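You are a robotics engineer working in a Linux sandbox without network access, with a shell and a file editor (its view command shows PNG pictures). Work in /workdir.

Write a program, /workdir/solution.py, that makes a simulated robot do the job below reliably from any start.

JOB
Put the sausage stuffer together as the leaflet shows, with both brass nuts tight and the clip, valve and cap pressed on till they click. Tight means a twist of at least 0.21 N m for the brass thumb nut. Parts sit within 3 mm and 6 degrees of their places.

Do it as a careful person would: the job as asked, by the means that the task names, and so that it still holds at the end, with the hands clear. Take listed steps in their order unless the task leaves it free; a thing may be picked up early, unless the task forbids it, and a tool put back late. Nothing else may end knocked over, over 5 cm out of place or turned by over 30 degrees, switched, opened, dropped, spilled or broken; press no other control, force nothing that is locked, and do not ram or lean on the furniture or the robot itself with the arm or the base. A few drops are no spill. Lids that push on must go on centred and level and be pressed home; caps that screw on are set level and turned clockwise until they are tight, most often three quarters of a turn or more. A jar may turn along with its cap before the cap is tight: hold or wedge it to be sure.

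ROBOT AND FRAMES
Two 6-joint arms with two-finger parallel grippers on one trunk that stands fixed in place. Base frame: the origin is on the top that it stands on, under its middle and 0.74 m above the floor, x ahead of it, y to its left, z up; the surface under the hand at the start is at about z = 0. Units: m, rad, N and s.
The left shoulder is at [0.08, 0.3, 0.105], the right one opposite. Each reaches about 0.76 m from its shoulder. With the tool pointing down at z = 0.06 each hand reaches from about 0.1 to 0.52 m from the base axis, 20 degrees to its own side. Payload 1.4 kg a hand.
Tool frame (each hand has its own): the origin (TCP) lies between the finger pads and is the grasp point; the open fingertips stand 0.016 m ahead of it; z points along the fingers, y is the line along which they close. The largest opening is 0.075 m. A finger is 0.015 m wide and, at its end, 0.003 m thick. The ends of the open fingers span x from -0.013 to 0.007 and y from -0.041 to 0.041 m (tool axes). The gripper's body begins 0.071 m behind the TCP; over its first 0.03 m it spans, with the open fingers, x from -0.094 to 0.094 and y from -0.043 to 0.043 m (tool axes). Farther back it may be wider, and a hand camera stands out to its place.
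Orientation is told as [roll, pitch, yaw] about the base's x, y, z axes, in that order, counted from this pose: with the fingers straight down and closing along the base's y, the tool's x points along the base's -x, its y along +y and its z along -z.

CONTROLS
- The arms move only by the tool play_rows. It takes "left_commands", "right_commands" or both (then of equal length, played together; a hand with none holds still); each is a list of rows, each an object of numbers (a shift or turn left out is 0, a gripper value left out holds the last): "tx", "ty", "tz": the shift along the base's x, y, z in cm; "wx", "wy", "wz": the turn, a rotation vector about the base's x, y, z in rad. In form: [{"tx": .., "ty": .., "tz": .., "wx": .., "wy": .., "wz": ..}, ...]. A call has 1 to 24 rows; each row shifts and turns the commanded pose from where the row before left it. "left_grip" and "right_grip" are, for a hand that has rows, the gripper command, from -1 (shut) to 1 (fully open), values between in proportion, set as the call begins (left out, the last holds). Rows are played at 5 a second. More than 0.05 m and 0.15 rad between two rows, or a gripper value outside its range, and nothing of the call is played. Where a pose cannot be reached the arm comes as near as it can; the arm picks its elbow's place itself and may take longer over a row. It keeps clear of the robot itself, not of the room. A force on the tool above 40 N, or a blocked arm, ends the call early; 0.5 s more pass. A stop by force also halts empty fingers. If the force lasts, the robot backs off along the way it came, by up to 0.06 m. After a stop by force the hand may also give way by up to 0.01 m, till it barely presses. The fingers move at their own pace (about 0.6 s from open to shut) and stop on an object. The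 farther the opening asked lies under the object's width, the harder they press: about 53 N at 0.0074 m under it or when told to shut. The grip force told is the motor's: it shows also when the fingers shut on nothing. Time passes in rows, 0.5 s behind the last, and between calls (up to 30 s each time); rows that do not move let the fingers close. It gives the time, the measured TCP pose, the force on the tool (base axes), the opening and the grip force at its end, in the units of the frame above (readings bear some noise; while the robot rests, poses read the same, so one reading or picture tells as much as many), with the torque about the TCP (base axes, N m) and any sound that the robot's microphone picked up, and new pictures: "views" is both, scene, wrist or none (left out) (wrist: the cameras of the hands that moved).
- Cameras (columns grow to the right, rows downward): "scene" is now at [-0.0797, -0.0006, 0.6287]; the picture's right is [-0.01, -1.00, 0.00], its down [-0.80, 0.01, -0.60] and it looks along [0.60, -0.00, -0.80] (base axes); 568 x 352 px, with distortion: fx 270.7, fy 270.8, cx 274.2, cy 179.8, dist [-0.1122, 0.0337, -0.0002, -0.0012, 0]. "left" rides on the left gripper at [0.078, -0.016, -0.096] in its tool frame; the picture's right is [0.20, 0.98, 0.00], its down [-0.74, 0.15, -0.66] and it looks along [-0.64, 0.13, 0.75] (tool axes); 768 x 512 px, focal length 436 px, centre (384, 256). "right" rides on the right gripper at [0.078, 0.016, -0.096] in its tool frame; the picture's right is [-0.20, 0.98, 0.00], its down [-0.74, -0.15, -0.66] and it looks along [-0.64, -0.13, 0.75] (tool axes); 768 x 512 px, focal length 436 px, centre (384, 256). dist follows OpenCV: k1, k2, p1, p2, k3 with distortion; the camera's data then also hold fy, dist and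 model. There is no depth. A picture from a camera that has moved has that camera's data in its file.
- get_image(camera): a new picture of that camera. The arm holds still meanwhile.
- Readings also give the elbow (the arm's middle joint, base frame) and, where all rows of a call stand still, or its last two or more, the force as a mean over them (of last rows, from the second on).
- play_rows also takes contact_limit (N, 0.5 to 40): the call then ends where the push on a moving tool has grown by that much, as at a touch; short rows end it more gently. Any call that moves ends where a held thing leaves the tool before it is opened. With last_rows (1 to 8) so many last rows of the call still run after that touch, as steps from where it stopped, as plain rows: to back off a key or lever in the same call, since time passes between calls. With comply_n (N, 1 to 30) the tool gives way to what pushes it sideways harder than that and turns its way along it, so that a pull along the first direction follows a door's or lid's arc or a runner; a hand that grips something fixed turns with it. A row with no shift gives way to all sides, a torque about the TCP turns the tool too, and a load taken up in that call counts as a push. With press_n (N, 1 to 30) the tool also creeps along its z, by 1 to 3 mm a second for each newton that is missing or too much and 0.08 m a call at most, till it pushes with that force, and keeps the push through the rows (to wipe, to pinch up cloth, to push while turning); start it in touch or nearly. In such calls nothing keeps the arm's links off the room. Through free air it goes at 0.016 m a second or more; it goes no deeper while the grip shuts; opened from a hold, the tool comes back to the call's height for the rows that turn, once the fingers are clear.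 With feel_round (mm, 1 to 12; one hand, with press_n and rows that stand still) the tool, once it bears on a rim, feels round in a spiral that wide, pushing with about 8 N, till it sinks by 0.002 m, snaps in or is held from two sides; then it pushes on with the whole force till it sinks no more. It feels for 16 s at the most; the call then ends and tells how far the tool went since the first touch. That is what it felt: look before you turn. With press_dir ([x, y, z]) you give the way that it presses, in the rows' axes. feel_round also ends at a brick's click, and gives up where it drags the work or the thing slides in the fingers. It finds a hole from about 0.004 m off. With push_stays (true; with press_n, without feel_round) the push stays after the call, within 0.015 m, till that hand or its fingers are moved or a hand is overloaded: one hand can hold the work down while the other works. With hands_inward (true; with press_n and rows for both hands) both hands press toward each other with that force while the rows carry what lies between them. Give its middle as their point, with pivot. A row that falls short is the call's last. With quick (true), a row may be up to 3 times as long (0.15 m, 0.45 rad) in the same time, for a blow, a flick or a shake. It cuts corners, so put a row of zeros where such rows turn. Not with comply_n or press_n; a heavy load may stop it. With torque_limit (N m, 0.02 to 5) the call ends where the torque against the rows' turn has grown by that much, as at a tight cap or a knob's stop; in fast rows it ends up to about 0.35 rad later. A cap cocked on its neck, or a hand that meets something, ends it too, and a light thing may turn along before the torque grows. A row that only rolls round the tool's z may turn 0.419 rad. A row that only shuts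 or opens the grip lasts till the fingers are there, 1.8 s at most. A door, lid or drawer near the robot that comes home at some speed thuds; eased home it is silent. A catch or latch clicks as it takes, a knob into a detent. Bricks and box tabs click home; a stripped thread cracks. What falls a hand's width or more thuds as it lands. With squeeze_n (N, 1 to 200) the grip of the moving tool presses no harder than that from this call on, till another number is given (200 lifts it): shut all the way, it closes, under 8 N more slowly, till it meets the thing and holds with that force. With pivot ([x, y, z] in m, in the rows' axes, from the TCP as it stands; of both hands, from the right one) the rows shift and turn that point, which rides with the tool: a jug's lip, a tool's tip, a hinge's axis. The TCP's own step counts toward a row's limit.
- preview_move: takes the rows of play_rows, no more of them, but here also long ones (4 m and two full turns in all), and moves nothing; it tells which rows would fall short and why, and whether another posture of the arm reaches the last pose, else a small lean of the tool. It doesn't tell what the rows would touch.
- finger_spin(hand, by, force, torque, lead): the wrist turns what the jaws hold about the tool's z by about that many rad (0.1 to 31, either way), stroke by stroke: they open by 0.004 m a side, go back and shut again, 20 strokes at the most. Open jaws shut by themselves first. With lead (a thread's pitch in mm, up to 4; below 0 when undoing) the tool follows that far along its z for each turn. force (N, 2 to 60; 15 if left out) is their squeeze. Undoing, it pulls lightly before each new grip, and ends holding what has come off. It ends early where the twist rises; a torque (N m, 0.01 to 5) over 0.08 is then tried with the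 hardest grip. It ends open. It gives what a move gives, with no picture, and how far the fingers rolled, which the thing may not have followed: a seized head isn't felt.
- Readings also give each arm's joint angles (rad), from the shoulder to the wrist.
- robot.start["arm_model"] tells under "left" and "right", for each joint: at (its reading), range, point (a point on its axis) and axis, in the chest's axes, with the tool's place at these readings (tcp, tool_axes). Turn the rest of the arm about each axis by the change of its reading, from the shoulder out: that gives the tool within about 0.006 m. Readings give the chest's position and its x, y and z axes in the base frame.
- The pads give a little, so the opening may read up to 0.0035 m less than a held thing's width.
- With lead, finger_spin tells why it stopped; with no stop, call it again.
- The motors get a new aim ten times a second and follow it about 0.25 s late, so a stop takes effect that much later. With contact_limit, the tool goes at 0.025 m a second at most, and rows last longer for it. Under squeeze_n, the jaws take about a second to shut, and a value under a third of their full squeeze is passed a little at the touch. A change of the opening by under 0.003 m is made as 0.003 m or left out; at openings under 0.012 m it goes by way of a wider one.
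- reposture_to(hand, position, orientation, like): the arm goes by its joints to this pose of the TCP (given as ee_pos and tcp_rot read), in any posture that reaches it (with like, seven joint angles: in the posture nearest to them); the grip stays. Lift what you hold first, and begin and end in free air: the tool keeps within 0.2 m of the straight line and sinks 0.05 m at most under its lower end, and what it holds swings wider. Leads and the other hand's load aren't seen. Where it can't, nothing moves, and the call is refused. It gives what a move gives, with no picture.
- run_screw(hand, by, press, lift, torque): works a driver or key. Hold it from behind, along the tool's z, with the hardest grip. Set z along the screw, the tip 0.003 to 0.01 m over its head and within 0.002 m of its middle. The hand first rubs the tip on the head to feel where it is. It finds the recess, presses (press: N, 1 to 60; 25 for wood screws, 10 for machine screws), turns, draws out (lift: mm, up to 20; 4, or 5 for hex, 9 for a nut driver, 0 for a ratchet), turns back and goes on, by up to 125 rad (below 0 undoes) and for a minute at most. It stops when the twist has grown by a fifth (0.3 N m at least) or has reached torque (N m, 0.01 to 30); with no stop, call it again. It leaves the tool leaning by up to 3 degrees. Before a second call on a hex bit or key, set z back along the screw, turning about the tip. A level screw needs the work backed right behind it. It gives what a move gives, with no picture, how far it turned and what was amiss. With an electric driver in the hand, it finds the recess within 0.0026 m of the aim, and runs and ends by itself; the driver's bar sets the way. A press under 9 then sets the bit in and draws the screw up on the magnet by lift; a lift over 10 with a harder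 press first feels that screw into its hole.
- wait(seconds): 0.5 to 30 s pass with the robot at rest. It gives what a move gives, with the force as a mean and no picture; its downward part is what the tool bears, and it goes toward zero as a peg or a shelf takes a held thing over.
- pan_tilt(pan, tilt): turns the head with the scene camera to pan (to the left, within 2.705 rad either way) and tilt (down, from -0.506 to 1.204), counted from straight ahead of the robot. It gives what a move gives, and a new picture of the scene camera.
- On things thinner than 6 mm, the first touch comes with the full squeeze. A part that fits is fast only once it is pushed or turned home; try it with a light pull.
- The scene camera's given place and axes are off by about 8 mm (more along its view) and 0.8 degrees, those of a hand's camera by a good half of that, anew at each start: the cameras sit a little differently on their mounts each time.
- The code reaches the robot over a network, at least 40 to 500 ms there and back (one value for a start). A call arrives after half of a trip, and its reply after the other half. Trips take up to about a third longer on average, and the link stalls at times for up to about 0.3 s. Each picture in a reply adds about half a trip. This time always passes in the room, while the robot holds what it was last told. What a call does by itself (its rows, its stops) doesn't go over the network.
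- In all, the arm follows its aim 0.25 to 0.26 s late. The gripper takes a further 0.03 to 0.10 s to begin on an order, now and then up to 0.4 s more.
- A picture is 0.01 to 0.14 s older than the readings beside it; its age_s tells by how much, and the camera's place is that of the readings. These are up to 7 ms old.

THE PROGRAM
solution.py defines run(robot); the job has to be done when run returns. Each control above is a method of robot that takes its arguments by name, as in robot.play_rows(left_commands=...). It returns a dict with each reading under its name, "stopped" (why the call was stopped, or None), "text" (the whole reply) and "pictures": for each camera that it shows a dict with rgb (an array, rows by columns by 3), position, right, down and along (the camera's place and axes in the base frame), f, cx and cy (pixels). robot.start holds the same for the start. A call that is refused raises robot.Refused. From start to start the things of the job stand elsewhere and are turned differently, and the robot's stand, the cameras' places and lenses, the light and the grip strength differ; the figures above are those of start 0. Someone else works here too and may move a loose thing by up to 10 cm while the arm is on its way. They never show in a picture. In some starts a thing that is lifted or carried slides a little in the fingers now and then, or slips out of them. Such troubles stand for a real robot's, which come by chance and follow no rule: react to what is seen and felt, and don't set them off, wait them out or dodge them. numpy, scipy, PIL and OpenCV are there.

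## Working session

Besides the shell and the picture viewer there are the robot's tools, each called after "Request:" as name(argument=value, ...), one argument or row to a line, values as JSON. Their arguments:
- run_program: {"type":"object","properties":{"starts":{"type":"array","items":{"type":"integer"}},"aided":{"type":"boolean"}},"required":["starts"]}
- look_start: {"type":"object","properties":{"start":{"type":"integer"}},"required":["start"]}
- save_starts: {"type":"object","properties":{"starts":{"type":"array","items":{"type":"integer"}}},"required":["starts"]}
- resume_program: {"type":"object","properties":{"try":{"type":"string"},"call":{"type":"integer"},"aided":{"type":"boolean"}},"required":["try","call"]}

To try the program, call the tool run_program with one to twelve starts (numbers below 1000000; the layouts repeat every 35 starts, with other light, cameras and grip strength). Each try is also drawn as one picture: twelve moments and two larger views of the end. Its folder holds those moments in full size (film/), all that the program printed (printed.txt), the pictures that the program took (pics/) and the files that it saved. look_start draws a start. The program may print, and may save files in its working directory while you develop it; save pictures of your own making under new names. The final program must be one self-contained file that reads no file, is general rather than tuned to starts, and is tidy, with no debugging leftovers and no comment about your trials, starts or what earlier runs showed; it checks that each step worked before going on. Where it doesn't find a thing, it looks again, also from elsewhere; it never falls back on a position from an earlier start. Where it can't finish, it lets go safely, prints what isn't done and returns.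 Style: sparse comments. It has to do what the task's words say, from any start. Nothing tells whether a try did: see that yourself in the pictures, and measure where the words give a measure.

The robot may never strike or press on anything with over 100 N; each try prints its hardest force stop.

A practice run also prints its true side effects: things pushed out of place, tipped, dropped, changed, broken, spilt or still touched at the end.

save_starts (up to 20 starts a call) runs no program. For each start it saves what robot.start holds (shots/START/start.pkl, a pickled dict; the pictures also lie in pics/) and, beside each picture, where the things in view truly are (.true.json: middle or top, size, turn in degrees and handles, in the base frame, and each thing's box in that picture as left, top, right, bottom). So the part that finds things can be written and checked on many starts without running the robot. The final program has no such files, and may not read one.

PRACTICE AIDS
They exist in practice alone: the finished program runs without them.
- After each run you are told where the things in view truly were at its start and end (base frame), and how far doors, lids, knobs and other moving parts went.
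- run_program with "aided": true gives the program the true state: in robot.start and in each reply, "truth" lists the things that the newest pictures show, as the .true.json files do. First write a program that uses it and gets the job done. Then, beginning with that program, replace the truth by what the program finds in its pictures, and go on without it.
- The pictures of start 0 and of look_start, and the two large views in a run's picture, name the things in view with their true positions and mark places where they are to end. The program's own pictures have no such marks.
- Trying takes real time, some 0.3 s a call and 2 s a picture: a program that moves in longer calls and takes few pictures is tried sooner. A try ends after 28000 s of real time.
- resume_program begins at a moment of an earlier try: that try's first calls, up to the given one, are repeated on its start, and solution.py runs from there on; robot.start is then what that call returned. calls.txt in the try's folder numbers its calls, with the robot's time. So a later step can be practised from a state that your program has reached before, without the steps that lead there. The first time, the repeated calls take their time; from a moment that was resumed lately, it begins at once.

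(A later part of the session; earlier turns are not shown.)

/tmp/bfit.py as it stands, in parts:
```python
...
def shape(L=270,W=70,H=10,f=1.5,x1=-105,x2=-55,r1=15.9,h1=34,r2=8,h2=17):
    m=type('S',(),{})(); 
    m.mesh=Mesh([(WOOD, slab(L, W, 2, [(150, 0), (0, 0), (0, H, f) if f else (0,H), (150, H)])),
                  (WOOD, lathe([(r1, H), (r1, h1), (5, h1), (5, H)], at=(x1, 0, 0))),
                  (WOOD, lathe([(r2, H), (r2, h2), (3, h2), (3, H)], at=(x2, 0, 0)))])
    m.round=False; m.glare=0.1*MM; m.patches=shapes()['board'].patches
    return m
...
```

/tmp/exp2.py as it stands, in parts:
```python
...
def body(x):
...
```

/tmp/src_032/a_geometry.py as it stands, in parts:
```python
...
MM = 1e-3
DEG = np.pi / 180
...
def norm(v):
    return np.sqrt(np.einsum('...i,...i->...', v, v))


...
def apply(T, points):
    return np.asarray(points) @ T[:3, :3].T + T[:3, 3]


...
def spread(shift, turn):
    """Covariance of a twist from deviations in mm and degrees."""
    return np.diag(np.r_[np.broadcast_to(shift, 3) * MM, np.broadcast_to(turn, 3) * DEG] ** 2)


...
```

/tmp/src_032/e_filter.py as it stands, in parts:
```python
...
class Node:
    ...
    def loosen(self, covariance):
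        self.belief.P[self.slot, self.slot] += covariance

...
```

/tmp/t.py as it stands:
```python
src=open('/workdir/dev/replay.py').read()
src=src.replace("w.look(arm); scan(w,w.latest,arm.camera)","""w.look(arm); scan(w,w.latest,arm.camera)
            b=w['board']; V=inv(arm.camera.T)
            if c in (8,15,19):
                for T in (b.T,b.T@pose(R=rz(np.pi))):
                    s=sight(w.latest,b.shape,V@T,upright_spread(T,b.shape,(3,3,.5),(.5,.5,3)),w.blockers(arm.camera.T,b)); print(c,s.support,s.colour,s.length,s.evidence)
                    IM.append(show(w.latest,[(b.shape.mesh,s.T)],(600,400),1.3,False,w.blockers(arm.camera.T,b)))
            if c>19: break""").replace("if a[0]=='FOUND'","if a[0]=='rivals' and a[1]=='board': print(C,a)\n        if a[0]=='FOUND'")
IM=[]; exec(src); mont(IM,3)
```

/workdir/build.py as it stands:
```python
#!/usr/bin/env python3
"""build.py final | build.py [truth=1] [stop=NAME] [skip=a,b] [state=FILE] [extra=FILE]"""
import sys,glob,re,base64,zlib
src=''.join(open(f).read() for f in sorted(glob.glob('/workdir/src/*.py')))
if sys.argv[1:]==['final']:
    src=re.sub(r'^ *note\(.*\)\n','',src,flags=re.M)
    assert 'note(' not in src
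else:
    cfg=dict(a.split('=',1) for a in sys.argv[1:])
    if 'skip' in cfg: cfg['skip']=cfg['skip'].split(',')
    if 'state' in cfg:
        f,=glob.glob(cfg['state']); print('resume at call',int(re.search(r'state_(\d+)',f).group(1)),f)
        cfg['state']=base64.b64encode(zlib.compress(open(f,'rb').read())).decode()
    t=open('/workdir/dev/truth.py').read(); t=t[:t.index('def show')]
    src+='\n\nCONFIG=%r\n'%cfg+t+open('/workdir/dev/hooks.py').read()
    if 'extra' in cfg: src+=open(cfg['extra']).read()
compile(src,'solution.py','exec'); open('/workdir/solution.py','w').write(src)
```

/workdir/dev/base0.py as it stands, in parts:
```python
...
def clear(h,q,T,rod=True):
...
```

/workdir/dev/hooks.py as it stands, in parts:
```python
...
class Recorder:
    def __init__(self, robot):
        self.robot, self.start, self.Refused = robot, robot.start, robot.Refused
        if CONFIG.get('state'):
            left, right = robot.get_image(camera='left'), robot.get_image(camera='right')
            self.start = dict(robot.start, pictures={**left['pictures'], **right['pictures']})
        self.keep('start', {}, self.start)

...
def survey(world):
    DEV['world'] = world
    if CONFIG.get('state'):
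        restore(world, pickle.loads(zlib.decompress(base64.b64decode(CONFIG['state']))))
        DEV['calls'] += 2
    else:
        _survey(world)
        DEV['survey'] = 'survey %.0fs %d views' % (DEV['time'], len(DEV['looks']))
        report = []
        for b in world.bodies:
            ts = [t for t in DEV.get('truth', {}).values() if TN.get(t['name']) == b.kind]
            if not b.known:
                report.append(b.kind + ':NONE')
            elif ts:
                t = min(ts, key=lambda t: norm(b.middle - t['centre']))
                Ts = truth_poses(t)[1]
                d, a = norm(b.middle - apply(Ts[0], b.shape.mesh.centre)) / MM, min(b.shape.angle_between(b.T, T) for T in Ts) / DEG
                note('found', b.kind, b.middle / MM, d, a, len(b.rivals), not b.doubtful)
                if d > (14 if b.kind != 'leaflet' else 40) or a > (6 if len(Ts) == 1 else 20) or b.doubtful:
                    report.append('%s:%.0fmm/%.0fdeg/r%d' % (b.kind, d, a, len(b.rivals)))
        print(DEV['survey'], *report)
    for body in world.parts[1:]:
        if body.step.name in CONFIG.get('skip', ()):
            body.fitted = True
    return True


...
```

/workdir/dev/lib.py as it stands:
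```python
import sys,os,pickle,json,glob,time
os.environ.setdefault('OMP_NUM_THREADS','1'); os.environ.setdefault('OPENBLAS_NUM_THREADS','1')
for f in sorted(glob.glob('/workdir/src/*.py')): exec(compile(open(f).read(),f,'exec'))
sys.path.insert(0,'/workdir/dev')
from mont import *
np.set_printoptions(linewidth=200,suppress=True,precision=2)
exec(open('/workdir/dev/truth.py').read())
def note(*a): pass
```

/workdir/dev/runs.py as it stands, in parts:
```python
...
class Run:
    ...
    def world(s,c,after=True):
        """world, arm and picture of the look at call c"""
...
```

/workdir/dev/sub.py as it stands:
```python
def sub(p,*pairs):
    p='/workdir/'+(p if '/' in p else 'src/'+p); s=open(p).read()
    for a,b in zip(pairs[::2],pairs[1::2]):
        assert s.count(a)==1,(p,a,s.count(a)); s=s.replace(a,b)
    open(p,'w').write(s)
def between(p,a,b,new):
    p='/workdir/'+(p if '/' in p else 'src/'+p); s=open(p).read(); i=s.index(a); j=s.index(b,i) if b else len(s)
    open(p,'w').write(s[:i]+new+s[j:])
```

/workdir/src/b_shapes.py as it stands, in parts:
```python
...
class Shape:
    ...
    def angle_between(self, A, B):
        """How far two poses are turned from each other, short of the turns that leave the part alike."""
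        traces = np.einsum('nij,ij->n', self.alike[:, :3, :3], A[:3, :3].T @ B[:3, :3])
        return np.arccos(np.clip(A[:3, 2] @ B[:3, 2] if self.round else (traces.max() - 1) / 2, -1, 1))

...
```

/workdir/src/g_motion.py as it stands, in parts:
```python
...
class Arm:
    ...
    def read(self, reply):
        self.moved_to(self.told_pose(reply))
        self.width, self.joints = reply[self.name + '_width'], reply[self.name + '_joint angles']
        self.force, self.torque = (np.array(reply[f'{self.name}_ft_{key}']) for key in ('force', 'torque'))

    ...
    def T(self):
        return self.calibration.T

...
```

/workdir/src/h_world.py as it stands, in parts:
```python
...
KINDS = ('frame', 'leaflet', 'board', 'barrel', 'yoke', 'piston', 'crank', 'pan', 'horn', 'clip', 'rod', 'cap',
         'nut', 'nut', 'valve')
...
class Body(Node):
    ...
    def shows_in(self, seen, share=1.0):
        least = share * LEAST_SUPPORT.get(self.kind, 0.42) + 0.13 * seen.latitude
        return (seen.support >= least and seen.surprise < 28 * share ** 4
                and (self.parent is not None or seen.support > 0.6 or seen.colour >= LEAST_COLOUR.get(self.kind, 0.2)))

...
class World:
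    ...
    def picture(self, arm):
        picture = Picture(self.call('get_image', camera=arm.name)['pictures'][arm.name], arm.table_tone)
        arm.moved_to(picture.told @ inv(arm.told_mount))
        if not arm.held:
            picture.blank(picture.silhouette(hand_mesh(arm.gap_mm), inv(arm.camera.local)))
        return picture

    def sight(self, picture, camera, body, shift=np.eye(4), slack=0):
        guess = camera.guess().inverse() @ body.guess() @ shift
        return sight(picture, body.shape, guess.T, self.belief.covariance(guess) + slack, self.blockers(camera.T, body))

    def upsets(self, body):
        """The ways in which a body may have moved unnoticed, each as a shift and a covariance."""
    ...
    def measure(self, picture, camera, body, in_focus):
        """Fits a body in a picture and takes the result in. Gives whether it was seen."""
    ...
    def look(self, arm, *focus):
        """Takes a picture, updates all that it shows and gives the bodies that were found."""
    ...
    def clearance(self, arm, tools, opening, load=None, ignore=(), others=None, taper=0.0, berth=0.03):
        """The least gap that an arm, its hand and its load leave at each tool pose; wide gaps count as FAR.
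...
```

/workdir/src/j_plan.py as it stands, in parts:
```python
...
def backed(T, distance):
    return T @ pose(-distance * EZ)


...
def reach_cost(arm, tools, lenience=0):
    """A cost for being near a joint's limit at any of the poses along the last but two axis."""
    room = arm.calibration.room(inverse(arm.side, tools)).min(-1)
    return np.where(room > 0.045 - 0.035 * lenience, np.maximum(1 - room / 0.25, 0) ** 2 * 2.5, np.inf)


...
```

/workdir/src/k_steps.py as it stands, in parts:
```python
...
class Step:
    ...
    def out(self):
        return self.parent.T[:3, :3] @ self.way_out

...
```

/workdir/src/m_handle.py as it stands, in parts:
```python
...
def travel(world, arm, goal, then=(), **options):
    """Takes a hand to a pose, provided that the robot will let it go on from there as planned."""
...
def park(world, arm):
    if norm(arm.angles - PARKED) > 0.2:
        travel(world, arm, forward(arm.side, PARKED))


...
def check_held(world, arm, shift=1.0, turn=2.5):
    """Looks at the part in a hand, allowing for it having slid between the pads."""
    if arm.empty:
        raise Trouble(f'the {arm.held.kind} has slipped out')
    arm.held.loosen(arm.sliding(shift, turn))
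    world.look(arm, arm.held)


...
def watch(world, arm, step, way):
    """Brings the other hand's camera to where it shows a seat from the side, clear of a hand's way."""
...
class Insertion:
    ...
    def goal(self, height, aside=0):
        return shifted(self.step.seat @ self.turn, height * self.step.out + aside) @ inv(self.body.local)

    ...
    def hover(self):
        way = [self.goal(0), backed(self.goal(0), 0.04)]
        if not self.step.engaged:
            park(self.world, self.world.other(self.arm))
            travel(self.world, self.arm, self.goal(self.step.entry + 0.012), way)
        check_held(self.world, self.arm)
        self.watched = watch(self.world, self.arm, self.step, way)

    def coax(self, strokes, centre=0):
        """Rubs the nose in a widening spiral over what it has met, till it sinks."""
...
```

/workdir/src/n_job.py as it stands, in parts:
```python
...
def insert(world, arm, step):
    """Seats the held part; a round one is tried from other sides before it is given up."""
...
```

```bash
cd /workdir; cat dev/slide.py dev/truth.py dev/t.py; sed -n 130,310p src/f_vision.py
```

```text
"""slide.py RUN... : true in-hand shifts of held parts between looks"""
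exec(open('/workdir/dev/runs.py').read())
for n in sys.argv[1:]:
    R=Run(n); prev=None; out=[]; w=World(R)
    for c in sorted(R.looks):
        _,name,focus,st0,st1,widths=R.looks[c]
        restore(w,pickle.loads(pickle.dumps(dict(st1,P=st0['P'])))); arm=w.arms[name=='right']
        if not arm.held:
            if not any(a.held for a in w.arms):
                ts=[t for t in R.byc[c][2].get('truth') or [] if focus and TN.get(t['name'])==KINDS[focus[0]]]
                prev=None
                if ts: b=w.bodies[focus[0]]; t=min(ts,key=lambda t:norm(b.middle-t['centre'])); off=b.middle-t['centre']
            continue
        b=arm.held; ts=[t for t in R.byc[c][2].get('truth') or [] if TN.get(t['name'])==b.kind]
        if not ts: continue
        t=min(ts,key=lambda t:norm(b.middle-t['centre']))
        before=arm.T@st0['bodies'][w.bodies.index(b)][0]
        moved=(b.middle-apply(before,b.shape.mesh.centre))@arm.T[:3,:3]/MM; ang=b.shape.angle_between(before,b.T)/DEG
        e=(t['centre']-b.middle+(off if prev is None else prev))@arm.T[:3,:3]/MM; prev=b.middle-t['centre']
        if norm(moved)>2.5 or ang>5 or norm(e)>6: out.append('#%d %s est(%.0f %.0f %.0f|%.0f°) resid(%.0f %.0f %.0f)'%(c,b.kind,*moved,ang,*e))
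    print(n,'; '.join(out))
TN={'stuffer frame':'frame','parts board':'board','filled barrel':'barrel','drip pan':'pan','stuffing horn':'horn','horn clip':'clip','piston':'piston','air valve':'valve','gear yoke':'yoke','crank':'crank','rod cap':'cap','brass thumb nut':'nut','toothed rod':'rod','leaflet':'leaflet'}
def truth_poses(t):
    n=TN[t['name']]; s=shapes()[n]; tilt=t.get('tilt',0); R=rz(t['yaw']*DEG)
    if n=='horn': Rs=[R@rx(7.2*DEG)]
    elif n=='leaflet': return n,[pose(np.array(t['centre'])*[1,1,0],R)@pose((0,-.0965,0))]
    elif tilt>150: Rs=[R@UPSIDE_DOWN]
    elif tilt>60: Rs=[R@rz(a)@ON_SIDE for a in np.arange(12)*np.pi/6]
    else: Rs=[R]
    return n,[pose(t['centre'],R)@pose(-s.mesh.centre) for R in Rs]
def show(pic,items,size=(400,300),gain=1.3,rot180=True,blockers=(),box=None):
    px=np.concatenate([Edges(pic,m,T,[b for b in list(items)+list(blockers) if b[0] is not m]).pixels for m,T in items]+[np.zeros((0,2))])
    if box is None and not len(px): box=(0,0,*pic.size)
    lo,hi=(px.min(0)-15,px.max(0)+15) if box is None else (np.array(box[:2]),np.array(box[2:]))
    c=(lo+hi)/2; w,h=size; s=min(w/(hi-lo)[0],h/(hi-lo)[1],5)
    im=crop(pic.rgb,c,w,h,s,rot=False,gain=gain).copy()
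    for u in (px-c)*s+[w/2,h/2]: cv2.circle(im,tuple((u*16).astype(int)),12,(0,255,0),-1,cv2.LINE_AA,4)
    return im[::-1,::-1] if rot180 else im
def why(w,arm,T,opening,ignore=()):
    balls=np.r_[placed_balls(T,hand_balls(round(opening/MM))),link_balls(arm.side,inverse(arm.side,T))[2:]]
    d={'floor':(balls[:,2]-balls[:,3]).min()}
    for b in w.bodies:
        if b.known and b not in ignore:
            g=b.shape.distance(apply(inv(b.T),balls[:,:3]))-balls[:,3]; d[b.kind+str(w.bodies.index(b))]=g.min()
    k=sorted(d,key=d.get)[:2]; return ' '.join('%s %.1f'%(n,d[n]/MM) for n in k)+' all %.1f'%(w.clearance(arm,T[None],opening,ignore=ignore)[0]/MM)
COL={RED:(190,50,40),STEEL:(170,170,175),MEAT:(200,110,100),WHITE:(240,240,240),BLUE:(50,90,220),BRASS:(200,160,40),BLACK:(60,60,60),WOOD:(210,170,110),PAPER:(230,230,230),HOLE:(20,20,20)}
def render(items,eye,at,size=(500,400),f=700):
    z=unit(np.subtract(at,eye)); x=unit(np.cross(z,EZ+1e-3*EX)); C=inv(pose(eye,np.c_[x,np.cross(z,x),z]))
    im=np.full((size[1],size[0],3),120,np.uint8); zb=np.full(size[::-1],9.)
    for m,T in items:
        M=C@T; q=apply(M,m.quads); n=m.normals@M[:3,:3].T
        for Q,N,c in zip(q,n,m.colours):
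            if (Q[:,2]<.02).any() or N@Q[0]>=0: continue
            px=Q[:,:2]/Q[:,2:]*f+np.array(size)/2; lo=np.clip(np.floor(px.min(0)).astype(int),0,size); hi=np.clip(np.ceil(px.max(0)).astype(int)+1,0,size)
            if (hi<=lo).any(): continue
            mk=np.zeros((hi-lo)[::-1],np.uint8); cv2.fillConvexPoly(mk,((px-lo)*8).round().astype(np.int32),1,8,3)
            yy,xx=np.nonzero(mk); yy+=lo[1]; xx+=lo[0]
            d=(N@Q[0])/np.minimum(N[0]*(xx-size[0]/2)/f+N[1]*(yy-size[1]/2)/f+N[2],-1e-6); k=d<zb[yy,xx]
            zb[yy[k],xx[k]]=d[k]; im[yy[k],xx[k]]=np.array(COL[c])*(.55+.45*abs(N@unit((.3,-.6,-.7))))
    return im
def scene(w): return [(b.shape.mesh,b.T) for b in w.bodies if b.known]
"""t.py RUN : troubles and true end errors of each start of a run"""
exec(open('/workdir/dev/runs.py').read())
SEAT=dict(pan=((0,-115,14),),barrel=((0,0,14),),horn=((0,-46,37.3),),clip=((0,-48.5,46.2),),piston=((0,0,87),),valve=((24.4,0,105),),yoke=((0,0,143.8),),rod=((0,0,99.3),),cap=((0,0,218.3),),crank=((16,-43.9,172),),nut=((-70,0,153.6),(70,0,153.6)))
for d in sorted(glob.glob('/workdir/runs/%03d_start*'%int(sys.argv[1])),key=lambda d:int(d.split('start')[1])):
    out=[]; step=''; last=None
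    for l in open(d+'/log.txt'):
        if '=====' in l: step=l.split('=====')[1].strip()
        m=re.search(r'(#\d+) \d+s +(?:TROUBLE (.{0,42})|(LOST \w+)|reply: .*passed its limit (at \d+ N))',l)
        if m:
            t=next(g for g in m.groups()[1:] if g).replace('the ','')
            if t!=last: out.append('%s%s %s'%(step+':' if step else '',m[1],t)); step=''
            last=t
    tr={}
    for c,name,kw,r in pickle.load(open(d+'/log.pkl','rb')):
        for t in r.get('truth') or []:
            if t['name'] in TN: tr[t['name'],'nut' in t['name'] and tuple(np.round(np.array(t['centre'])/0.05))]=t
    err=[]
    if tr:
        F=truth_poses(tr['stuffer frame',False])[1][0]
        for t in tr.values():
            k=TN[t['name']]
            if k in SEAT:
                sh=shapes()[k]; T=inv(F)@truth_poses(t)[1][0]
                dist=min(norm(apply(T,sh.mesh.centre)-apply(pose(np.array(s)*MM),sh.mesh.centre)) for s in SEAT[k])/MM
                ang=sh.angle_between(T,np.eye(4))/DEG if not t['tilt'] else t['tilt']
                if dist<15 and (dist>2.2 or ang>3): err.append('%s %.1fmm %.0f°%s'%(k,dist,ang,'t'*bool(t['tilt'])))
    print(d.split('start')[1],'|','; '.join(out),'||',', '.join(err))
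    return behind


class Edges:
    """Sample points on the lines that one body shows in a picture."""

    def __init__(self, picture, mesh, T, blockers, anywhere=False):
        spacing = np.clip(picture.f * mesh.radius / max(norm(apply(T, mesh.centre)), 0.05) / 20, 2, 7)
        index = mesh.outline(inv(T)[:3, 3])
        ends = apply(T, mesh.ends[index])
        length = np.minimum(norm(np.diff(picture.project(ends), axis=1)[:, 0]), 1200)
        count = np.where((ends[..., 2] > 0.02).all(1), np.maximum(np.round(length / spacing), 1), 0).astype(int)
        k = np.repeat(np.arange(len(index)), count)
        t = (np.arange(len(k)) - np.repeat(np.cumsum(count) - count, count) + 0.5) / count[k]
        p = ends[k, 0] + (ends[k, 1] - ends[k, 0]) * t[:, None]
        keep = picture.contains(picture.project(p)) | anywhere
        k, p = k[keep], p[keep]
        normal = unit(np.cross(ends[k, 0], ends[k, 1])[:, :2])
        aside = np.c_[normal, np.zeros(len(p))] * p[:, 2:] / picture.f
        behind_itself = hidden(np.r_[p + 0.4 * aside, p - 0.4 * aside], [(mesh, T)]).reshape(2, -1).all(0)
        keep = ~behind_itself & ~hidden(np.r_[p + 2.5 * aside, p - 2.5 * aside], blockers).reshape(2, -1).any(0)
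        self.points, self.normal, self.pixels = apply(inv(T), p[keep]), normal[keep], picture.project(p[keep])
        self.length = (length[k] / count[k])[keep]
        self.length /= self.crowding(spacing)

    def crowding(self, spacing):
        """How many lines run through each sample, so that coinciding ones count once."""
        i, j = cKDTree(self.pixels).query_pairs(2.5 * spacing, output_type='ndarray').T
        i, j = np.r_[i, j], np.r_[j, i]
        d = self.pixels[i] - self.pixels[j]
        nearness = np.exp(-((d / spacing) ** 2).sum(1) / 2 - ((d * self.normal[i]).sum(1) / 1.2) ** 2 / 2)
        total = self.length + np.bincount(i, nearness * self.length[j], len(self.length))
        return np.maximum(total / (2.5 * spacing), 1)

    def search(self, picture, reach):
        """Finds the strongest steps in tone along each sample's normal."""
        along = self.normal[:, ::-1] * [1, -1]
        s = np.arange(-reach - 1.5, reach + 1.6, 0.5)
        across = self.pixels[:, None] + s[:, None] * self.normal[:, None]
        tones = sum(cv2.remap(picture.smooth, (across + o * along[:, None]).astype(np.float32), None, cv2.INTER_LINEAR,
                              borderMode=cv2.BORDER_REPLICATE) for o in (-1.5, 0, 1.5)) / 3
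        slope = tones[:, 2:] - tones[:, :-2]
        grey = slope.mean(2, keepdims=True)
        g = np.sqrt(grey[..., 0] ** 2 + 2.0 * ((slope - grey) ** 2).sum(2))
        left, mid, right = g[:, :-2], g[:, 1:-1], g[:, 2:]
        peak = np.where((mid > left) & (mid >= right), mid, 0) / (tones[:, 2:-2].mean(2) + 25)
        best = np.argsort(-peak, 1)[:, :4]
        left, mid, right, self.strength = (np.take_along_axis(v, best, 1) for v in (left, mid, right, peak))
        offset = s[2:-2][best] + 0.25 * (left - right) / np.minimum(left - 2 * mid + right, -1e-9) * (self.strength > 0)
        self.found = offset + (self.pixels * self.normal).sum(1)[:, None]

    def residuals(self, picture, T, scale):
        """Distance of each sample to its likeliest step, and how far to trust it."""
        r = self.found - (picture.project(apply(T, self.points)) * self.normal).sum(1)[:, None]
        trust = self.strength ** 2 / (self.strength ** 2 + 0.03 ** 2) / (1 + (r / scale) ** 2) ** 2
        best = np.argmax(trust * np.sqrt(self.strength), 1)[:, None]
        return np.take_along_axis(r, best, 1)[:, 0], np.take_along_axis(trust, best, 1)[:, 0]


def showing_patches(picture, shape, T, blockers):
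    """Surface points in view, with their material and the pixels that each covers."""
    points, normals, colours = shape.patches
    p = apply(T, points)
    facing = -(normals @ T[:3, :3].T * unit(p)).sum(1)
    k = np.flatnonzero((facing > 0.15) & (colours != HOLE) & (p[:, 2] > 0.02) & picture.contains(picture.project(p)))
    k = k[~hidden(p[k], [(shape.mesh, T), *blockers])]
    return points[k], colours[k], facing[k] * (picture.f * shape.mesh.radius / 12 / p[k, 2]) ** 2


def even_draw(weights, count):
    return np.searchsorted(np.cumsum(weights), (np.arange(count) + 0.5) / count * weights.sum())


class Template:
    """A body's edges and colours as a list of lookups in a picture's cue maps."""

    def __init__(self, picture, shape, T, blockers, count=120):
        edges = Edges(picture, shape.mesh, T, blockers)
        patches, colours, areas = showing_patches(picture, shape, T, blockers)
        self.usable = edges.length.sum() > 25 and len(patches) > 3
        if self.usable:
            e, c = even_draw(edges.length, count), even_draw(areas * np.where(colours == STEEL, 0.3, 1), count // 2)
            bins = np.round(np.arctan2(edges.normal[e, 1], edges.normal[e, 0]) / np.pi * BINS).astype(int) % BINS
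            self.points, self.maps = np.r_[edges.points[e], patches[c]], np.r_[bins, BINS + colours[c]]

    def scores(self, picture, T, reach):
        """The match at each shift by two pixels, up to reach such steps either way."""
        spots = np.round(picture.project(apply(T, self.points)) / 2 - 0.25).astype(int) + PAD - reach
        spots = np.clip(spots, 0, picture.size // 2 + 2 * PAD - 2 * reach - 1)
        return sum(picture.cues[m, y:y + 2 * reach + 1, x:x + 2 * reach + 1]
                   for m, (x, y) in zip(self.maps, spots)) / len(spots)


class Sighting:
    """A body's pose in a camera's frame, fitted to its edges from a first guess and under a prior."""

    def __init__(self, picture, shape, prior, covariance, blockers, start, reach):
        self.T, self.merit = start, -1.0
        self.support = self.colour = self.length = self.surprise = self.latitude = 0.0
        firmness = inv(covariance + spread(0.02, 0.02))
        for reach in [r for r in (10, 6) if r <= reach] + [3.5, 2.5]:
            edges = Edges(picture, shape.mesh, self.T, blockers)
            if edges.length.sum() < 25:
                return
            edges.search(picture, reach)
            for _ in range(4):
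                r, trust = edges.residuals(picture, self.T, 0.4 * reach)
                J = np.einsum('ni,nij->nj', edges.normal, picture.pixel_motion(self.T, edges.points))
                J[:, 5] *= not shape.round
                weighted = J.T * trust * edges.length / 4
                information, pull = weighted @ J, weighted @ r
                error = twist_between(prior, self.T)
                self.T = self.T @ nudge(np.linalg.solve(information + firmness, pull - firmness @ error))
        self.edges, self.length = edges, edges.length.sum()
        self.support = trust @ edges.length / self.length
        self.surprise = error @ firmness @ error
        damping = inv(np.eye(6) + information @ self.model_error(picture, shape, edges))
        self.information, self.pull = damping @ information, damping @ (pull + information @ error)
        patches, colours, areas = showing_patches(picture, shape, self.T, blockers)
        if len(patches):
            areas = areas * np.where(colours == STEEL, 0.3, 1)
            self.colour = picture.material_at(colours, apply(self.T, patches)) @ areas / areas.sum()
        self.merit = self.support + 0.3 * self.colour - 0.004 * self.surprise

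    @property
    def evidence(self):
        return self.length * (self.support + 0.2 * self.colour - 0.3) - 0.5 * self.surprise

    def model_error(self, picture, shape, edges):
        """What no number of edge samples averages out; blur mostly falsifies the distance, most of all a rod's."""
        middle = edges.points.mean(0)
        sight = middle - inv(self.T)[:3, 3]
        pixel, size = norm(sight) / picture.f, max(norm(edges.points - middle).mean(), 3 * MM)
        bias = shape.glare + 0.2 * pixel
        error = np.diag(np.r_[[0.4 * shape.glare + 0.2 * pixel] * 3, [bias / size] * 3] ** 2)
        error[:3, :3] += np.outer(sight, sight) * (bias / size) ** 2
        girth = shape.corners[:, 0].max()
        if shape.mesh.radius > 5 * girth:
            for twist in (np.r_[sight, 0, 0, 0], np.r_[0, 0, 0, np.cross(sight, EZ)] / (2 * size)):
                error += np.outer(twist, twist) * (bias / girth) ** 2
        lever = adjoint(pose(middle))
        return lever @ error @ lever.T


def sight(picture, shape, prior, covariance, blockers):
    """Searches a picture for a body within the uncertainty of its pose; None if it is out of view."""
    template = Template(picture, shape, prior, blockers)
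    if not template.usable:
        return None
    motion = picture.pixel_motion(prior, template.points)
    if shape.round:
        motion[..., 5] = 0

    def blur(C):
        return np.sqrt(np.einsum('nij,jk,nik->n', motion, C, motion).mean())

    starts, width = [prior], blur(covariance)
    if width > 2.5:
        shift = motion.mean(0)
        shift_covariance = shift @ covariance @ shift.T + np.eye(2)
        gain = covariance @ shift.T @ inv(shift_covariance)
        rest = covariance - gain @ shift @ covariance
        reach = int(min(1.7 * np.sqrt(np.linalg.eigvalsh(shift_covariance)[1]) + 2, PAD - 5))
        shifts = 2.0 * np.stack(np.meshgrid(*[np.arange(-reach, reach + 1)] * 2), -1)
        penalty = 0.004 * np.einsum('yxi,ij,yxj->yx', shifts, inv(shift_covariance), shifts)
        rng, found, seeds, scale = np.random.default_rng(0), [], np.zeros((1, 6)), 1
        while not found or scale * blur(rest) > 1.5:
            draws = rng.multivariate_normal(np.zeros(6), rest, int(min(2 * blur(rest) ** 2 + 1, 80)), 'ignore')
            draws[0] = 0
            for draw in scale * draws + np.resize(seeds, draws.shape):
                draw[5] *= not shape.round
                scores = template.scores(picture, prior @ nudge(draw), reach) - penalty
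                found.append((scores.max(), draw, gain @ shifts.reshape(-1, 2)[scores.argmax()]))
            found.sort(key=lambda item: -item[0])
            seeds, scale = np.array([draw for _, draw, _ in found[:5]]), scale / 2
        starts = [prior @ nudge(draw + twist) for _, draw, twist in found[:3]]
    reach = 10 if width > 12 else 6 if width > 1.2 else 0
    best = max((Sighting(picture, shape, prior, covariance, blockers, start, reach) for start in starts),
               key=lambda seen: seen.merit)
    best.latitude = np.clip((width - 4) / 10, 0, 1)
    return best
```

```bash
cd /workdir; cat > dev/upsets.py <<'EOF'
"""upsets.py RUN... : replay held looks, report where an upset is chosen"""
exec(open('/workdir/dev/runs.py').read())
notes=[]
def note(*a): notes.append(a)
for n in sys.argv[1:]:
    R=Run(n); out=[]; count=0; low=0; t0=time.time()
    for c in sorted(R.looks):
        st0=R.looks[c][3]; held=[a[8] for a in st0['arms'] if a[8] is not None]
        if not held or held[0] not in R.looks[c][2]: continue
        w,arm,pic=R.world(c,False); b=w.bodies[held[0]]; holder=[a for a in w.arms if a.held][0]; count+=1
        b.loosen(spread(0.2,0.25))
        s=w.sight(pic,arm.camera,b)
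        if s is None or (b.shows_in(s) and s.support>=0.6): continue
        low+=1
        for o in w.known:
            if KINDS.index(o.kind)<KINDS.index(b.kind) and o.kind not in('leaflet','board'): w.measure(pic,arm.camera,o,o in w.focus)
        before=b.local; notes.clear(); there=w.measure(pic,arm.camera,b,True)
        d=(apply(b.local,b.shape.mesh.centre)-apply(before,b.shape.mesh.centre))@holder.T[:3,:3].T/MM
        if notes and (notes[-1][3] or not there):
            out.append('#%d%s %s %s sup %.2f->%.2f (%.0f %.0f %.0f|%.0f°)'%(c,'' if arm is holder else 'o',b.kind,'' if there else 'MISS',s.support,notes[-1][2].support,*d,b.shape.angle_between(before,b.local)/DEG))
    print(n,count,low,'%.0fs'%(time.time()-t0),'; '.join(out),flush=True)
EOF
(python3 dev/upsets.py 32.14 29.6 32.31 > /tmp/u1.txt 2>&1 & python3 dev/upsets.py 32.12 29.8 32.33 > /tmp/u2.txt 2>&1; wait); cat /tmp/u1.txt /tmp/u2.txt
```

```text
32.14 217 52 115s #201 pan  sup 0.36->0.54 (0 2 -14|3°); #248 pan  sup 0.49->0.61 (0 -1 -21|0°); #257 pan  sup 0.55->0.62 (0 -1 -21|1°); #260 pan  sup 0.57->0.65 (0 -1 -21|1°); #282 pan  sup 0.52->0.61 (1 -0 -17|1°); #377 horn  sup 0.30->0.77 (3 0 -11|19°); #957o valve  sup 0.60->0.70 (-1 1 -4|1°); #1089 nut  sup 0.46->0.64 (-1 -1 1|0°); #1092 nut  sup 0.46->0.64 (-1 -2 1|1°); #1096 nut  sup 0.48->0.63 (-2 -3 2|2°); #1197 nut  sup 0.58->0.65 (-2 -1 1|1°); #1286 nut  sup 0.57->0.64 (-2 -0 1|1°); #1303 nut  sup 0.51->0.60 (-1 -2 1|1°); #1430 rod  sup 0.48->0.56 (-1 0 -7|1°); #1436 rod  sup 0.33->0.44 (-1 -2 -15|1°); #1445o rod  sup 0.52->0.62 (-3 -5 -13|7°); #1448o rod  sup 0.20->0.61 (-4 -6 -6|8°); #1452o rod  sup 0.24->0.58 (-4 -9 -8|11°); #1467o rod  sup 0.27->0.62 (-2 -4 -10|6°); #1470 rod MISS sup 0.15->0.15 (0 0 0|0°); #1471o rod  sup 0.21->0.51 (-4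 -7 -8|9°); #1472 rod MISS sup 0.36->0.36 (0 0 0|0°); #1475 rod  sup 0.35->0.48 (1 1 -8|4°); #1476o rod  sup 0.23->0.57 (-3 -5 -6|6°); #1478 rod  sup 0.40->0.50 (-1 -1 -9|2°); #1479o rod  sup 0.29->0.45 (-4 -7 6|8°); #1488 rod  sup 0.15->0.59 (-2 1 -3|15°); #1492 rod  sup 0.51->0.70 (-7 -8 -10|9°); #1493o rod  sup 0.17->0.62 (-9 -7 2|10°)
29.6 234 130 255s #167o pan  sup 0.52->0.60 (-0 1 0|2°); #170o pan  sup 0.52->0.64 (-0 1 -0|2°); #173o pan  sup 0.47->0.54 (-1 -0 -1|3°); #176o pan  sup 0.46->0.52 (0 -0 -0|4°); #302o clip  sup 0.54->0.62 (-0 -0 0|3°); #305o clip  sup 0.45->0.63 (-1 -0 0|4°); #308o clip  sup 0.52->0.59 (-0 -0 -1|4°); #402 valve  sup 0.50->0.65 (1 1 -2|2°); #405 valve  sup 0.51->0.62 (-0 -1 -1|0°); #438 valve  sup 0.59->0.76 (-1 -1 -2|1°); #443 valve  sup 0.52->0.73 (4 2 2|1°); #448 valve  sup 0.57->0.74 (2 1 0|2°); #524 yoke  sup 0.18->0.76 (1 1 -23|0°); #525 yoke  sup 0.14->0.76 (1 1 -23|0°); #531 yoke  sup 0.15->0.77 (0 -2 -23|0°); #532 yoke  sup 0.16->0.76 (0 -2 -23|0°); #537 yoke  sup 0.12->0.76 (-1 2 -23|1°); #538 yoke  sup 0.10->0.76 (-1 2 -23|1°); #580 yoke  sup 0.18->0.68 (0 -0 -7|0°); #581o yoke  sup 0.34->0.75 (-0 1 -7|0°); #584 yoke  sup 0.25->0.69 (0 -0 -7|1°); #585o yoke  sup 0.38->0.73 (0 1 -8|0°); #589 yoke  sup 0.19->0.71 (0 -0 -7|1°); #590o yoke  sup 0.41->0.74 (0 1 -7|1°); #592 yoke  sup 0.23->0.70 (0 -0 -7|1°); #593o yoke  sup 0.66->0.75 (-1 1 -7|1°); #632 rod MISS sup 0.25->0.23 (0 0 0|0°); #633 rod MISS sup 0.26->0.22 (0 0 0|0°); #685 nut  sup 0.55->0.60 (-1 -2 -0|2°); #713 nut  sup 0.48->0.51 (-2 -2 2|1°); #727 nut  sup 0.42->0.49 (-2 0 2|0°); #730 nut  sup 0.42->0.51 (-2 0 2|0°); #734 nut  sup 0.44->0.54 (-2 0 1|2°); #735o nut  sup 0.40->0.55 (-0 -0 -0|3°); #853 nut  sup 0.48->0.61 (-1 -1 0|0°); #856 nut  sup 0.48->0.61 (-1 -1 0|1°);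 #860 nut  sup 0.53->0.63 (-1 -1 1|1°); #863 nut  sup 0.51->0.60 (-1 -1 1|1°); #866 nut  sup 0.51->0.62 (-1 -1 1|1°); #869 nut  sup 0.51->0.61 (-3 -2 1|3°); #1034o rod  sup 0.55->0.60 (3 -1 5|2°); #1036 rod  sup 0.44->0.56 (-0 -0 -21|0°); #1037o rod  sup 0.50->0.58 (-1 1 3|2°); #1044 rod  sup 0.44->0.59 (-3 1 -25|1°); #1056o rod MISS sup 0.26->0.24 (0 0 0|0°); #1066o rod  sup 0.45->0.49 (-0 1 10|2°); #1072o rod  sup 0.46->0.53 (0 1 2|1°); #1076 rod  sup 0.45->0.51 (-1 1 6|1°); #1098 rod  sup 0.55->0.61 (1 0 2|2°); #1110 rod  sup 0.47->0.57 (-0 -0 -0|0°); #1111o rod  sup 0.41->0.58 (1 0 0|1°); #1114o rod  sup 0.47->0.57 (-0 1 0|1°); #1116 rod  sup 0.52->0.55 (-1 0 -22|1°); #1117o rod  sup 0.43->0.62 (0 1 3|0°); #1144 rod  sup 0.55->0.63 (-1 -0 -22|0°); #1163 rod  sup 0.48->0.53 (-1 0 -16|1°); #1204o cap  sup 0.43->0.60 (-0 1 0|2°); #1216o cap  sup 0.52->0.79 (-1 1 1|3°)
32.31 168 53 110s #146o pan  sup 0.58->0.77 (0 0 -0|2°); #149o pan  sup 0.56->0.74 (0 0 -0|2°); #664o nut  sup 0.53->0.62 (0 0 -0|1°); #835 nut  sup 0.52->0.59 (-2 -1 1|1°); #838 nut  sup 0.51->0.61 (-2 -1 1|1°); #842 nut  sup 0.50->0.60 (-2 -1 1|2°); #1000 rod  sup 0.42->0.50 (-0 0 -22|0°); #1009 rod  sup 0.37->0.52 (-0 2 -19|1°); #1010o rod  sup 0.56->0.63 (-1 2 5|2°); #1017o rod  sup 0.56->0.67 (0 0 3|0°)
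32.12 124 50 110s #163o pan  sup 0.57->0.66 (1 5 5|13°); #167o pan  sup 0.49->0.70 (-0 -1 7|11°); #445 valve  sup 0.60->0.73 (1 -0 -1|1°); #581 yoke  sup 0.25->0.72 (-0 0 -7|0°); #661o nut  sup 0.47->0.59 (3 1 -0|2°); #664o nut  sup 0.52->0.59 (1 0 -1|4°); #670o nut  sup 0.54->0.62 (1 0 -1|3°); #774 nut  sup 0.56->0.60 (-2 0 1|1°); #792 nut  sup 0.49->0.59 (-1 -1 1|0°); #795 nut  sup 0.50->0.61 (-1 -1 1|0°); #799 nut  sup 0.50->0.61 (-1 -1 1|2°)
29.8 218 77 151s #230 horn  sup 0.25->0.81 (0 2 -7|1°); #231 horn  sup 0.39->0.81 (0 2 -7|1°); #235 horn  sup 0.38->0.79 (-2 0 -7|1°); #236 horn  sup 0.37->0.79 (-2 0 -7|1°); #443 valve  sup 0.52->0.67 (3 1 -3|1°); #446 valve  sup 0.55->0.63 (1 -2 -3|0°); #552 valve  sup 0.57->0.73 (1 0 -0|5°); #556 valve  sup 0.59->0.85 (4 -0 -0|5°); #559 valve  sup 0.59->0.87 (4 -0 -0|4°); #651 nut  sup 0.49->0.53 (-2 1 1|1°); #665 nut  sup 0.41->0.54 (-2 0 1|0°); #669 nut  sup 0.41->0.53 (-2 1 2|1°); #672 nut  sup 0.40->0.53 (-2 1 1|1°); #675 nut  sup 0.40->0.53 (-2 0 1|1°); #679 nut  sup 0.40->0.53 (-2 1 1|1°); #682 nut  sup 0.38->0.52 (-2 1 1|1°); #683o nut  sup 0.59->0.67 (-1 0 -0|1°); #685 nut  sup 0.38->0.53 (-2 0 1|1°); #688 nut  sup 0.40->0.53 (-2 1 2|1°); #692 nut  sup 0.42->0.53 (-2 1 1|2°); #693o nut  sup 0.58->0.68 (-0 0 -1|3°); #814o nut  sup 0.52->0.65 (1 2 -0|3°); #816 nut  sup 0.49->0.62 (-1 -1 0|0°); #817o nut  sup 0.54->0.64 (1 1 -0|4°); #819 nut  sup 0.48->0.60 (-1 -2 1|1°); #820o nut  sup 0.49->0.64 (1 1 0|3°); #823 nut  sup 0.48->0.62 (-1 -2 1|1°); #824o nut  sup 0.56->0.66 (1 1 -0|2°); #826 nut  sup 0.49->0.61 (-1 -2 1|2°); #830 nut  sup 0.49->0.63 (-1 -2 1|2°); #831o nut  sup 0.50->0.71 (1 -0 1|2°); #834 nut  sup 0.50->0.63 (-2 -1 -1|4°); #837 nut  sup 0.49->0.61 (-2 -1 1|3°); #841 nut  sup 0.46->0.62 (-2 -1 1|2°); #845 nut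  sup 0.37->0.58 (-2 0 0|9°); #850o nut  sup 0.56->0.75 (0 1 0|2°); #1002o rod  sup 0.51->0.56 (2 0 2|1°); #1004 rod  sup 0.45->0.49 (0 -0 -14|0°); #1008 rod  sup 0.45->0.51 (0 -0 -14|0°); #1111o cap  sup 0.39->0.84 (-0 1 -1|2°)
32.33 150 42 100s #133 pan  sup 0.57->0.63 (2 -1 -2|1°); #148o pan  sup 0.58->0.68 (0 2 0|1°); #217 barrel  sup 0.51->0.56 (-3 1 0|1°); #226o barrel  sup 0.60->0.67 (0 -1 0|2°); #229o barrel  sup 0.48->0.61 (-0 0 0|1°); #233o barrel  sup 0.53->0.61 (0 -1 -0|1°); #236o barrel  sup 0.54->0.63 (0 -1 -1|1°); #327o clip  sup 0.54->0.66 (-0 -1 -0|4°); #575 nut  sup 0.59->0.64 (-1 1 0|1°); #591o nut  sup 0.51->0.58 (2 -1 -1|4°); #593 nut  sup 0.50->0.64 (-2 1 1|0°); #594o nut  sup 0.49->0.57 (0 -0 -0|3°); #596 nut  sup 0.51->0.67 (-2 1 1|0°); #600 nut  sup 0.52->0.66 (-2 1 1|2°); #727 nut  sup 0.51->0.63 (-1 -2 1|0°); #730 nut  sup 0.54->0.64 (-1 -2 1|0°); #734 nut  sup 0.55->0.66 (-1 -2 1|1°); #881o rod  sup 0.58->0.59 (2 -2 1|1°); #884o rod  sup 0.54->0.61 (1 -0 1|0°); #892o rod  sup 0.50->0.60 (0 0 1|1°)
```

```bash
cd /workdir; cat > /tmp/e5.py <<'EOF'
import sys,re; sys.path.insert(0,'dev')
from sub import *
between('src/h_world.py',"        there = body.shows_in(seen)\n","        note('      saw'",'''        there, held = body.shows_in(seen), isinstance(body.parent, Calibration)
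        if in_focus and (not there or held and seen.support < 0.6):
            there = there or body.shows_in(seen, 0.8)
            bar = seen.merit + (0.05 if not (there and held) else 0.25 if body.kind == 'rod' else 0.16)
            size = picture.f * body.shape.mesh.radius / norm(body.middle - camera.T[:3, 3])
            ample = max(min(2.5 * size, 250), 0.7 * seen.length)
            for way in self.upsets(body):
                other = self.sight(picture, camera, body, *way)
                if other and other.length > ample and body.shows_in(other) and other.merit > bar:
                    seen, upset, bar, there = other, way, other.merit + 0.01, True
''')
between('src/m_handle.py',"    def hover(self):","    def coax(",'''    def hover(self):
        """Brings the part well above its seat, as it may have slid on the way, and the other camera beside it."""
        world, arm, step = self.world, self.arm, self.step
        way = [self.goal(0), backed(self.goal(0), 0.04)]
        if not step.engaged:
            tops = np.array([self.goal(step.entry + height) for height in (0.03, 0.02, 0.012)])
            park(world, world.other(arm))
            roomy = (reach_cost(arm, tops[:, None]) < 1) & (world.clearance(arm, tops, arm.width) > 5 * MM)
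            travel(world, arm, tops[np.argmax(roomy | (False, False, True))], way)
        check_held(world, arm)
        self.watched = watch(world, arm, step, way)
        self.look()

''')
EOF
python3 /tmp/e5.py; ./build.py; (python3 dev/upsets.py 32.14 29.6 > /tmp/u1.txt 2>&1 & python3 dev/upsets.py 32.12 29.8 32.31 > /tmp/u2.txt 2>&1; wait); cat /tmp/u1.txt /tmp/u2.txt
```

```text
32.14 217 52 123s #201 pan  sup 0.36->0.54 (0 2 -14|3°); #377 horn  sup 0.30->0.77 (3 0 -11|19°); #1089 nut  sup 0.46->0.64 (-1 -1 1|0°); #1092 nut  sup 0.46->0.64 (-1 -2 1|1°); #1448o rod  sup 0.20->0.61 (-4 -6 -6|8°); #1452o rod  sup 0.24->0.58 (-4 -9 -8|11°); #1470 rod MISS sup 0.15->0.15 (0 0 0|0°); #1471o rod  sup 0.21->0.51 (-4 -7 -8|9°); #1472 rod MISS sup 0.36->0.36 (0 0 0|0°); #1476o rod  sup 0.23->0.57 (-3 -5 -6|6°); #1479o rod  sup 0.29->0.45 (-4 -7 6|8°); #1488 rod  sup 0.15->0.59 (-2 1 -3|15°); #1493o rod  sup 0.17->0.62 (-9 -7 2|10°)
29.6 234 130 264s #305o clip  sup 0.45->0.63 (-1 -0 0|4°); #402 valve  sup 0.50->0.65 (1 1 -2|2°); #438 valve  sup 0.59->0.76 (-1 -1 -2|1°); #443 valve  sup 0.52->0.73 (4 2 2|1°); #448 valve  sup 0.57->0.74 (2 1 0|2°); #524 yoke  sup 0.18->0.76 (1 1 -23|0°); #525 yoke  sup 0.14->0.76 (1 1 -23|0°); #531 yoke  sup 0.15->0.77 (0 -2 -23|0°); #532 yoke  sup 0.16->0.76 (0 -2 -23|0°); #537 yoke  sup 0.12->0.76 (-1 2 -23|1°); #538 yoke  sup 0.10->0.76 (-1 2 -23|1°); #580 yoke  sup 0.18->0.68 (0 -0 -7|0°); #581o yoke  sup 0.34->0.75 (-0 1 -7|0°); #584 yoke  sup 0.25->0.69 (0 -0 -7|1°); #585o yoke  sup 0.38->0.73 (0 1 -8|0°); #589 yoke  sup 0.19->0.71 (0 -0 -7|1°); #590o yoke  sup 0.41->0.74 (0 1 -7|1°); #592 yoke  sup 0.23->0.70 (0 -0 -7|1°); #593o yoke  sup 0.66->0.75 (-1 1 -7|1°); #632 rod MISS sup 0.25->0.23 (0 0 0|0°); #633 rod MISS sup 0.26->0.22 (0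 0 0|0°); #1056o rod MISS sup 0.26->0.24 (0 0 0|0°); #1216o cap  sup 0.52->0.79 (-1 1 1|3°)
32.12 124 50 118s #163o pan  sup 0.57->0.66 (1 5 5|13°); #167o pan  sup 0.49->0.70 (-0 -1 7|11°); #581 yoke  sup 0.25->0.72 (-0 0 -7|0°)
29.8 218 77 153s #230 horn  sup 0.25->0.81 (0 2 -7|1°); #231 horn  sup 0.39->0.81 (0 2 -7|1°); #235 horn  sup 0.38->0.79 (-2 0 -7|1°); #236 horn  sup 0.37->0.79 (-2 0 -7|1°); #443 valve  sup 0.52->0.67 (3 1 -3|1°); #556 valve  sup 0.59->0.85 (4 -0 -0|5°); #559 valve  sup 0.59->0.87 (4 -0 -0|4°); #831o nut  sup 0.50->0.71 (1 -0 1|2°); #834 nut  sup 0.50->0.63 (-2 -1 -1|4°); #845 nut  sup 0.37->0.58 (-2 0 0|9°); #1111o cap  sup 0.39->0.84 (-0 1 -1|2°)
32.31 168 53 124s #146o pan  sup 0.58->0.77 (0 0 -0|2°); #149o pan  sup 0.56->0.74 (0 0 -0|2°)
```

```bash
cd /workdir; ./build.py final; python3 -m pyflakes solution.py 2>&1 | head; python3 - <<'EOF'
import ast,builtins,symtable
src=open('/workdir/solution.py').read()
t=symtable.symtable(src,'s','exec'); g={s.get_name() for s in t.get_symbols() if s.is_assigned() or s.is_imported() or s.is_namespace()}|set(dir(builtins))
def walk(t,path):
    for s in t.get_symbols():
        if s.is_global() and s.get_name() not in g: print(path,s.get_name())
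    for c in t.get_children(): walk(c,path+'.'+c.get_name())
walk(t,'')
print([ (i+1,len(l)) for i,l in enumerate(src.splitlines()) if len(l)>120])
EOF
./build.py; sed -n '/^class Insertion/,/^class Screwing/p' src/m_handle.py | grep -n "step\.\b" | head -0; sed -n '/    def press/,/^class Screwing/p' src/m_handle.py
```

```text
python3.13: No module named pyflakes
[(493, 121), (788, 122), (1192, 122), (1372, 130), (1395, 123), (1636, 124), (2588, 123), (2718, 123)]
    def press(self):
        """Pushes harder and harder, up to the step's force or a click."""
        arm, step, base = self.arm, self.step, self.arm.aim
        if step.clicked or not step.push:
            return
        for force in np.arange(6, 1.4 * step.push, 5):
            stopped = arm.lean(base, -force * step.out, self.nose)
            note('pressed', force, arm.force, step.error())
            if stopped or step.clicked or arm.force @ step.out > step.push:
                break
        arm.relax()
        self.touched()

    def run(self):
        """Gives whether the part is seen, or was heard, to be on its seat once the hand has let go."""
        world, step = self.world, self.step
        self.hover()
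        step.tried = True
        for again in (True, False):
            if not step.engaged:
                try:
                    self.enter()
                except Trouble:
                    world.mishaps.append(self.goal(0))
                    withdraw(self.arm, step)
                    raise
            self.slide()
            self.press()
            if self.home or not again:
                break
            withdraw(self.arm, step)
        let_go(world, self.arm, step.parent)
        self.body.loosen(self.body.upright_spread((0.5, 0.5, 2), 1))
        if step.clicked:
            step.lock()
        self.unsettle()
        if not self.look() and not step.clicked:
            raise Missing(self.body)
        return step.clicked if step.clicks else step.seated()


class Screwing:
```

```bash
cd /workdir; ./build.py setbacks=8 stop=yoke "state=runs/032_start21/state_*_valve.pkl"; ls runs | tail -3; head -3 runs/032_start21/calls.txt
```

```text
resume at call 539 runs/032_start21/state_0539_valve.pkl
032_start31
032_start33
032_start7
1 12.7 s preview_move
2 16.2 s play_rows
3 17.2 s reposture_to
```

Request:
resume_program(
  try="032_start21",
  call=539,
  aided=true,
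)

```text
start 21: the program crashed; ended at 1005 s after 2 calls; force stops 0; side effects: none; picture: runs/033_start21/film.png
truly, at the start (base frame, m): stuffer frame middle [0.39, -0.039, 0.086], turned -93.0 degrees; drip pan middle [0.189, 0.052, 0.007], turned -9.0 degrees; filled barrel middle [0.442, 0.129, 0.048], turned 115.0 degrees; stuffing horn middle [0.274, 0.183, 0.012], turned -57.0 degrees; piston middle [0.186, 0.294, 0.018], turned 118.0 degrees; gear yoke middle [0.258, -0.312, 0.023], turned 30.0 degrees; toothed rod middle [0.414, -0.258, 0.075], turned -85.0 degrees; crank middle [0.234, -0.453, 0.01], turned 167.0 degrees; horn clip middle [0.458, 0.238, 0.009], turned -46.0 degrees; air valve middle [0.482, -0.16, 0.007], turned 172.0 degrees; brass thumb nut middle [0.321, -0.185, 0.009], turned -178.0 degrees; brass thumb nut middle [0.66, -0.35, 0.009], turned -107.0 degrees; rod cap middle [0.205, -0.177, 0.011], turned 107.0 degrees; parts board middle [0.424, -0.362, 0.017], turned -85.0 degrees; broccoli rabe bundle middle [0.393, 0.455, 0.026], turned 50.0 degrees; broccoli rabe bundle middle [0.323, 0.455, 0.026], turned -20.0 degrees
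truly, at the end (base frame, m): stuffer frame middle [0.39, -0.039, 0.086], turned -93.0 degrees; drip pan middle [0.32, -0.036, 0.022], turned -93.0 degrees; filled barrel middle [0.428, -0.041, 0.063], turned -93.0 degrees; stuffing horn middle [0.346, -0.037, 0.037], turned -92.0 degrees; piston middle [0.435, -0.041, 0.106], turned -92.0 degrees; gear yoke middle [0.258, -0.312, 0.023], turned 30.0 degrees; toothed rod middle [0.414, -0.258, 0.075], turned -85.0 degrees; horn clip middle [0.386, -0.039, 0.056], turned -92.0 degrees; air valve middle [0.482, -0.16, 0.007], turned 172.0 degrees; brass thumb nut middle [0.321, -0.185, 0.009], turned -178.0 degrees; brass thumb nut middle [0.66, -0.35, 0.009], turned -107.0 degrees; rod cap middle [0.205, -0.177, 0.011], turned 107.0 degrees; leaflet middle [0.635, -0.076, 0.133], turned -91.0 degrees; parts board middle [0.424, -0.362, 0.017], turned -85.0 degrees
KeyError: 'scene'
calls 0 robot 1004s real 2s cpu 1s MB 111
Traceback (most recent call last):
  File "solution.py", line 3089, in run
    checkpoint(DEV['world'], 'end')
    ~~~~~~~~~~^^^^^^^^^^^^^^^^^^^^^
  File "solution.py", line 2973, in checkpoint
    pickle.dump(snapshot(world), open('state_%04d_%s.pkl' % (DEV['calls'], name.replace(' ', '_')), 'wb'))
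                ~~~~~~~~^^^^^^^
  File "solution.py", line 2960, in snapshot
    state = dict(P=world.belief.P, calls=DEV['calls'], relief=world.relief, head=world.head.local, arms=[], bodies=[],
                   ^^^^^^^^^^^^
AttributeError: 'NoneType' object has no attribute 'belief'
```

```bash
cd /workdir; python3 - <<'EOF'
import sys; sys.path.insert(0,'dev')
from sub import *
sub('dev/hooks.py',"""            left, right = robot.get_image(camera='left'), robot.get_image(camera='right')
            self.start = dict(robot.start, pictures={**left['pictures'], **right['pictures']})
""","""            self.start = dict(robot.start, pictures={c: robot.get_image(camera=c)['pictures'][c] for c in ('left', 'right', 'scene')})
""","DEV['calls'] += 2","DEV['calls'] += 3")
EOF
./build.py setbacks=8 stop=yoke "state=runs/032_start21/state_*_valve.pkl"
```

```text
resume at call 539 runs/032_start21/state_0539_valve.pkl
```

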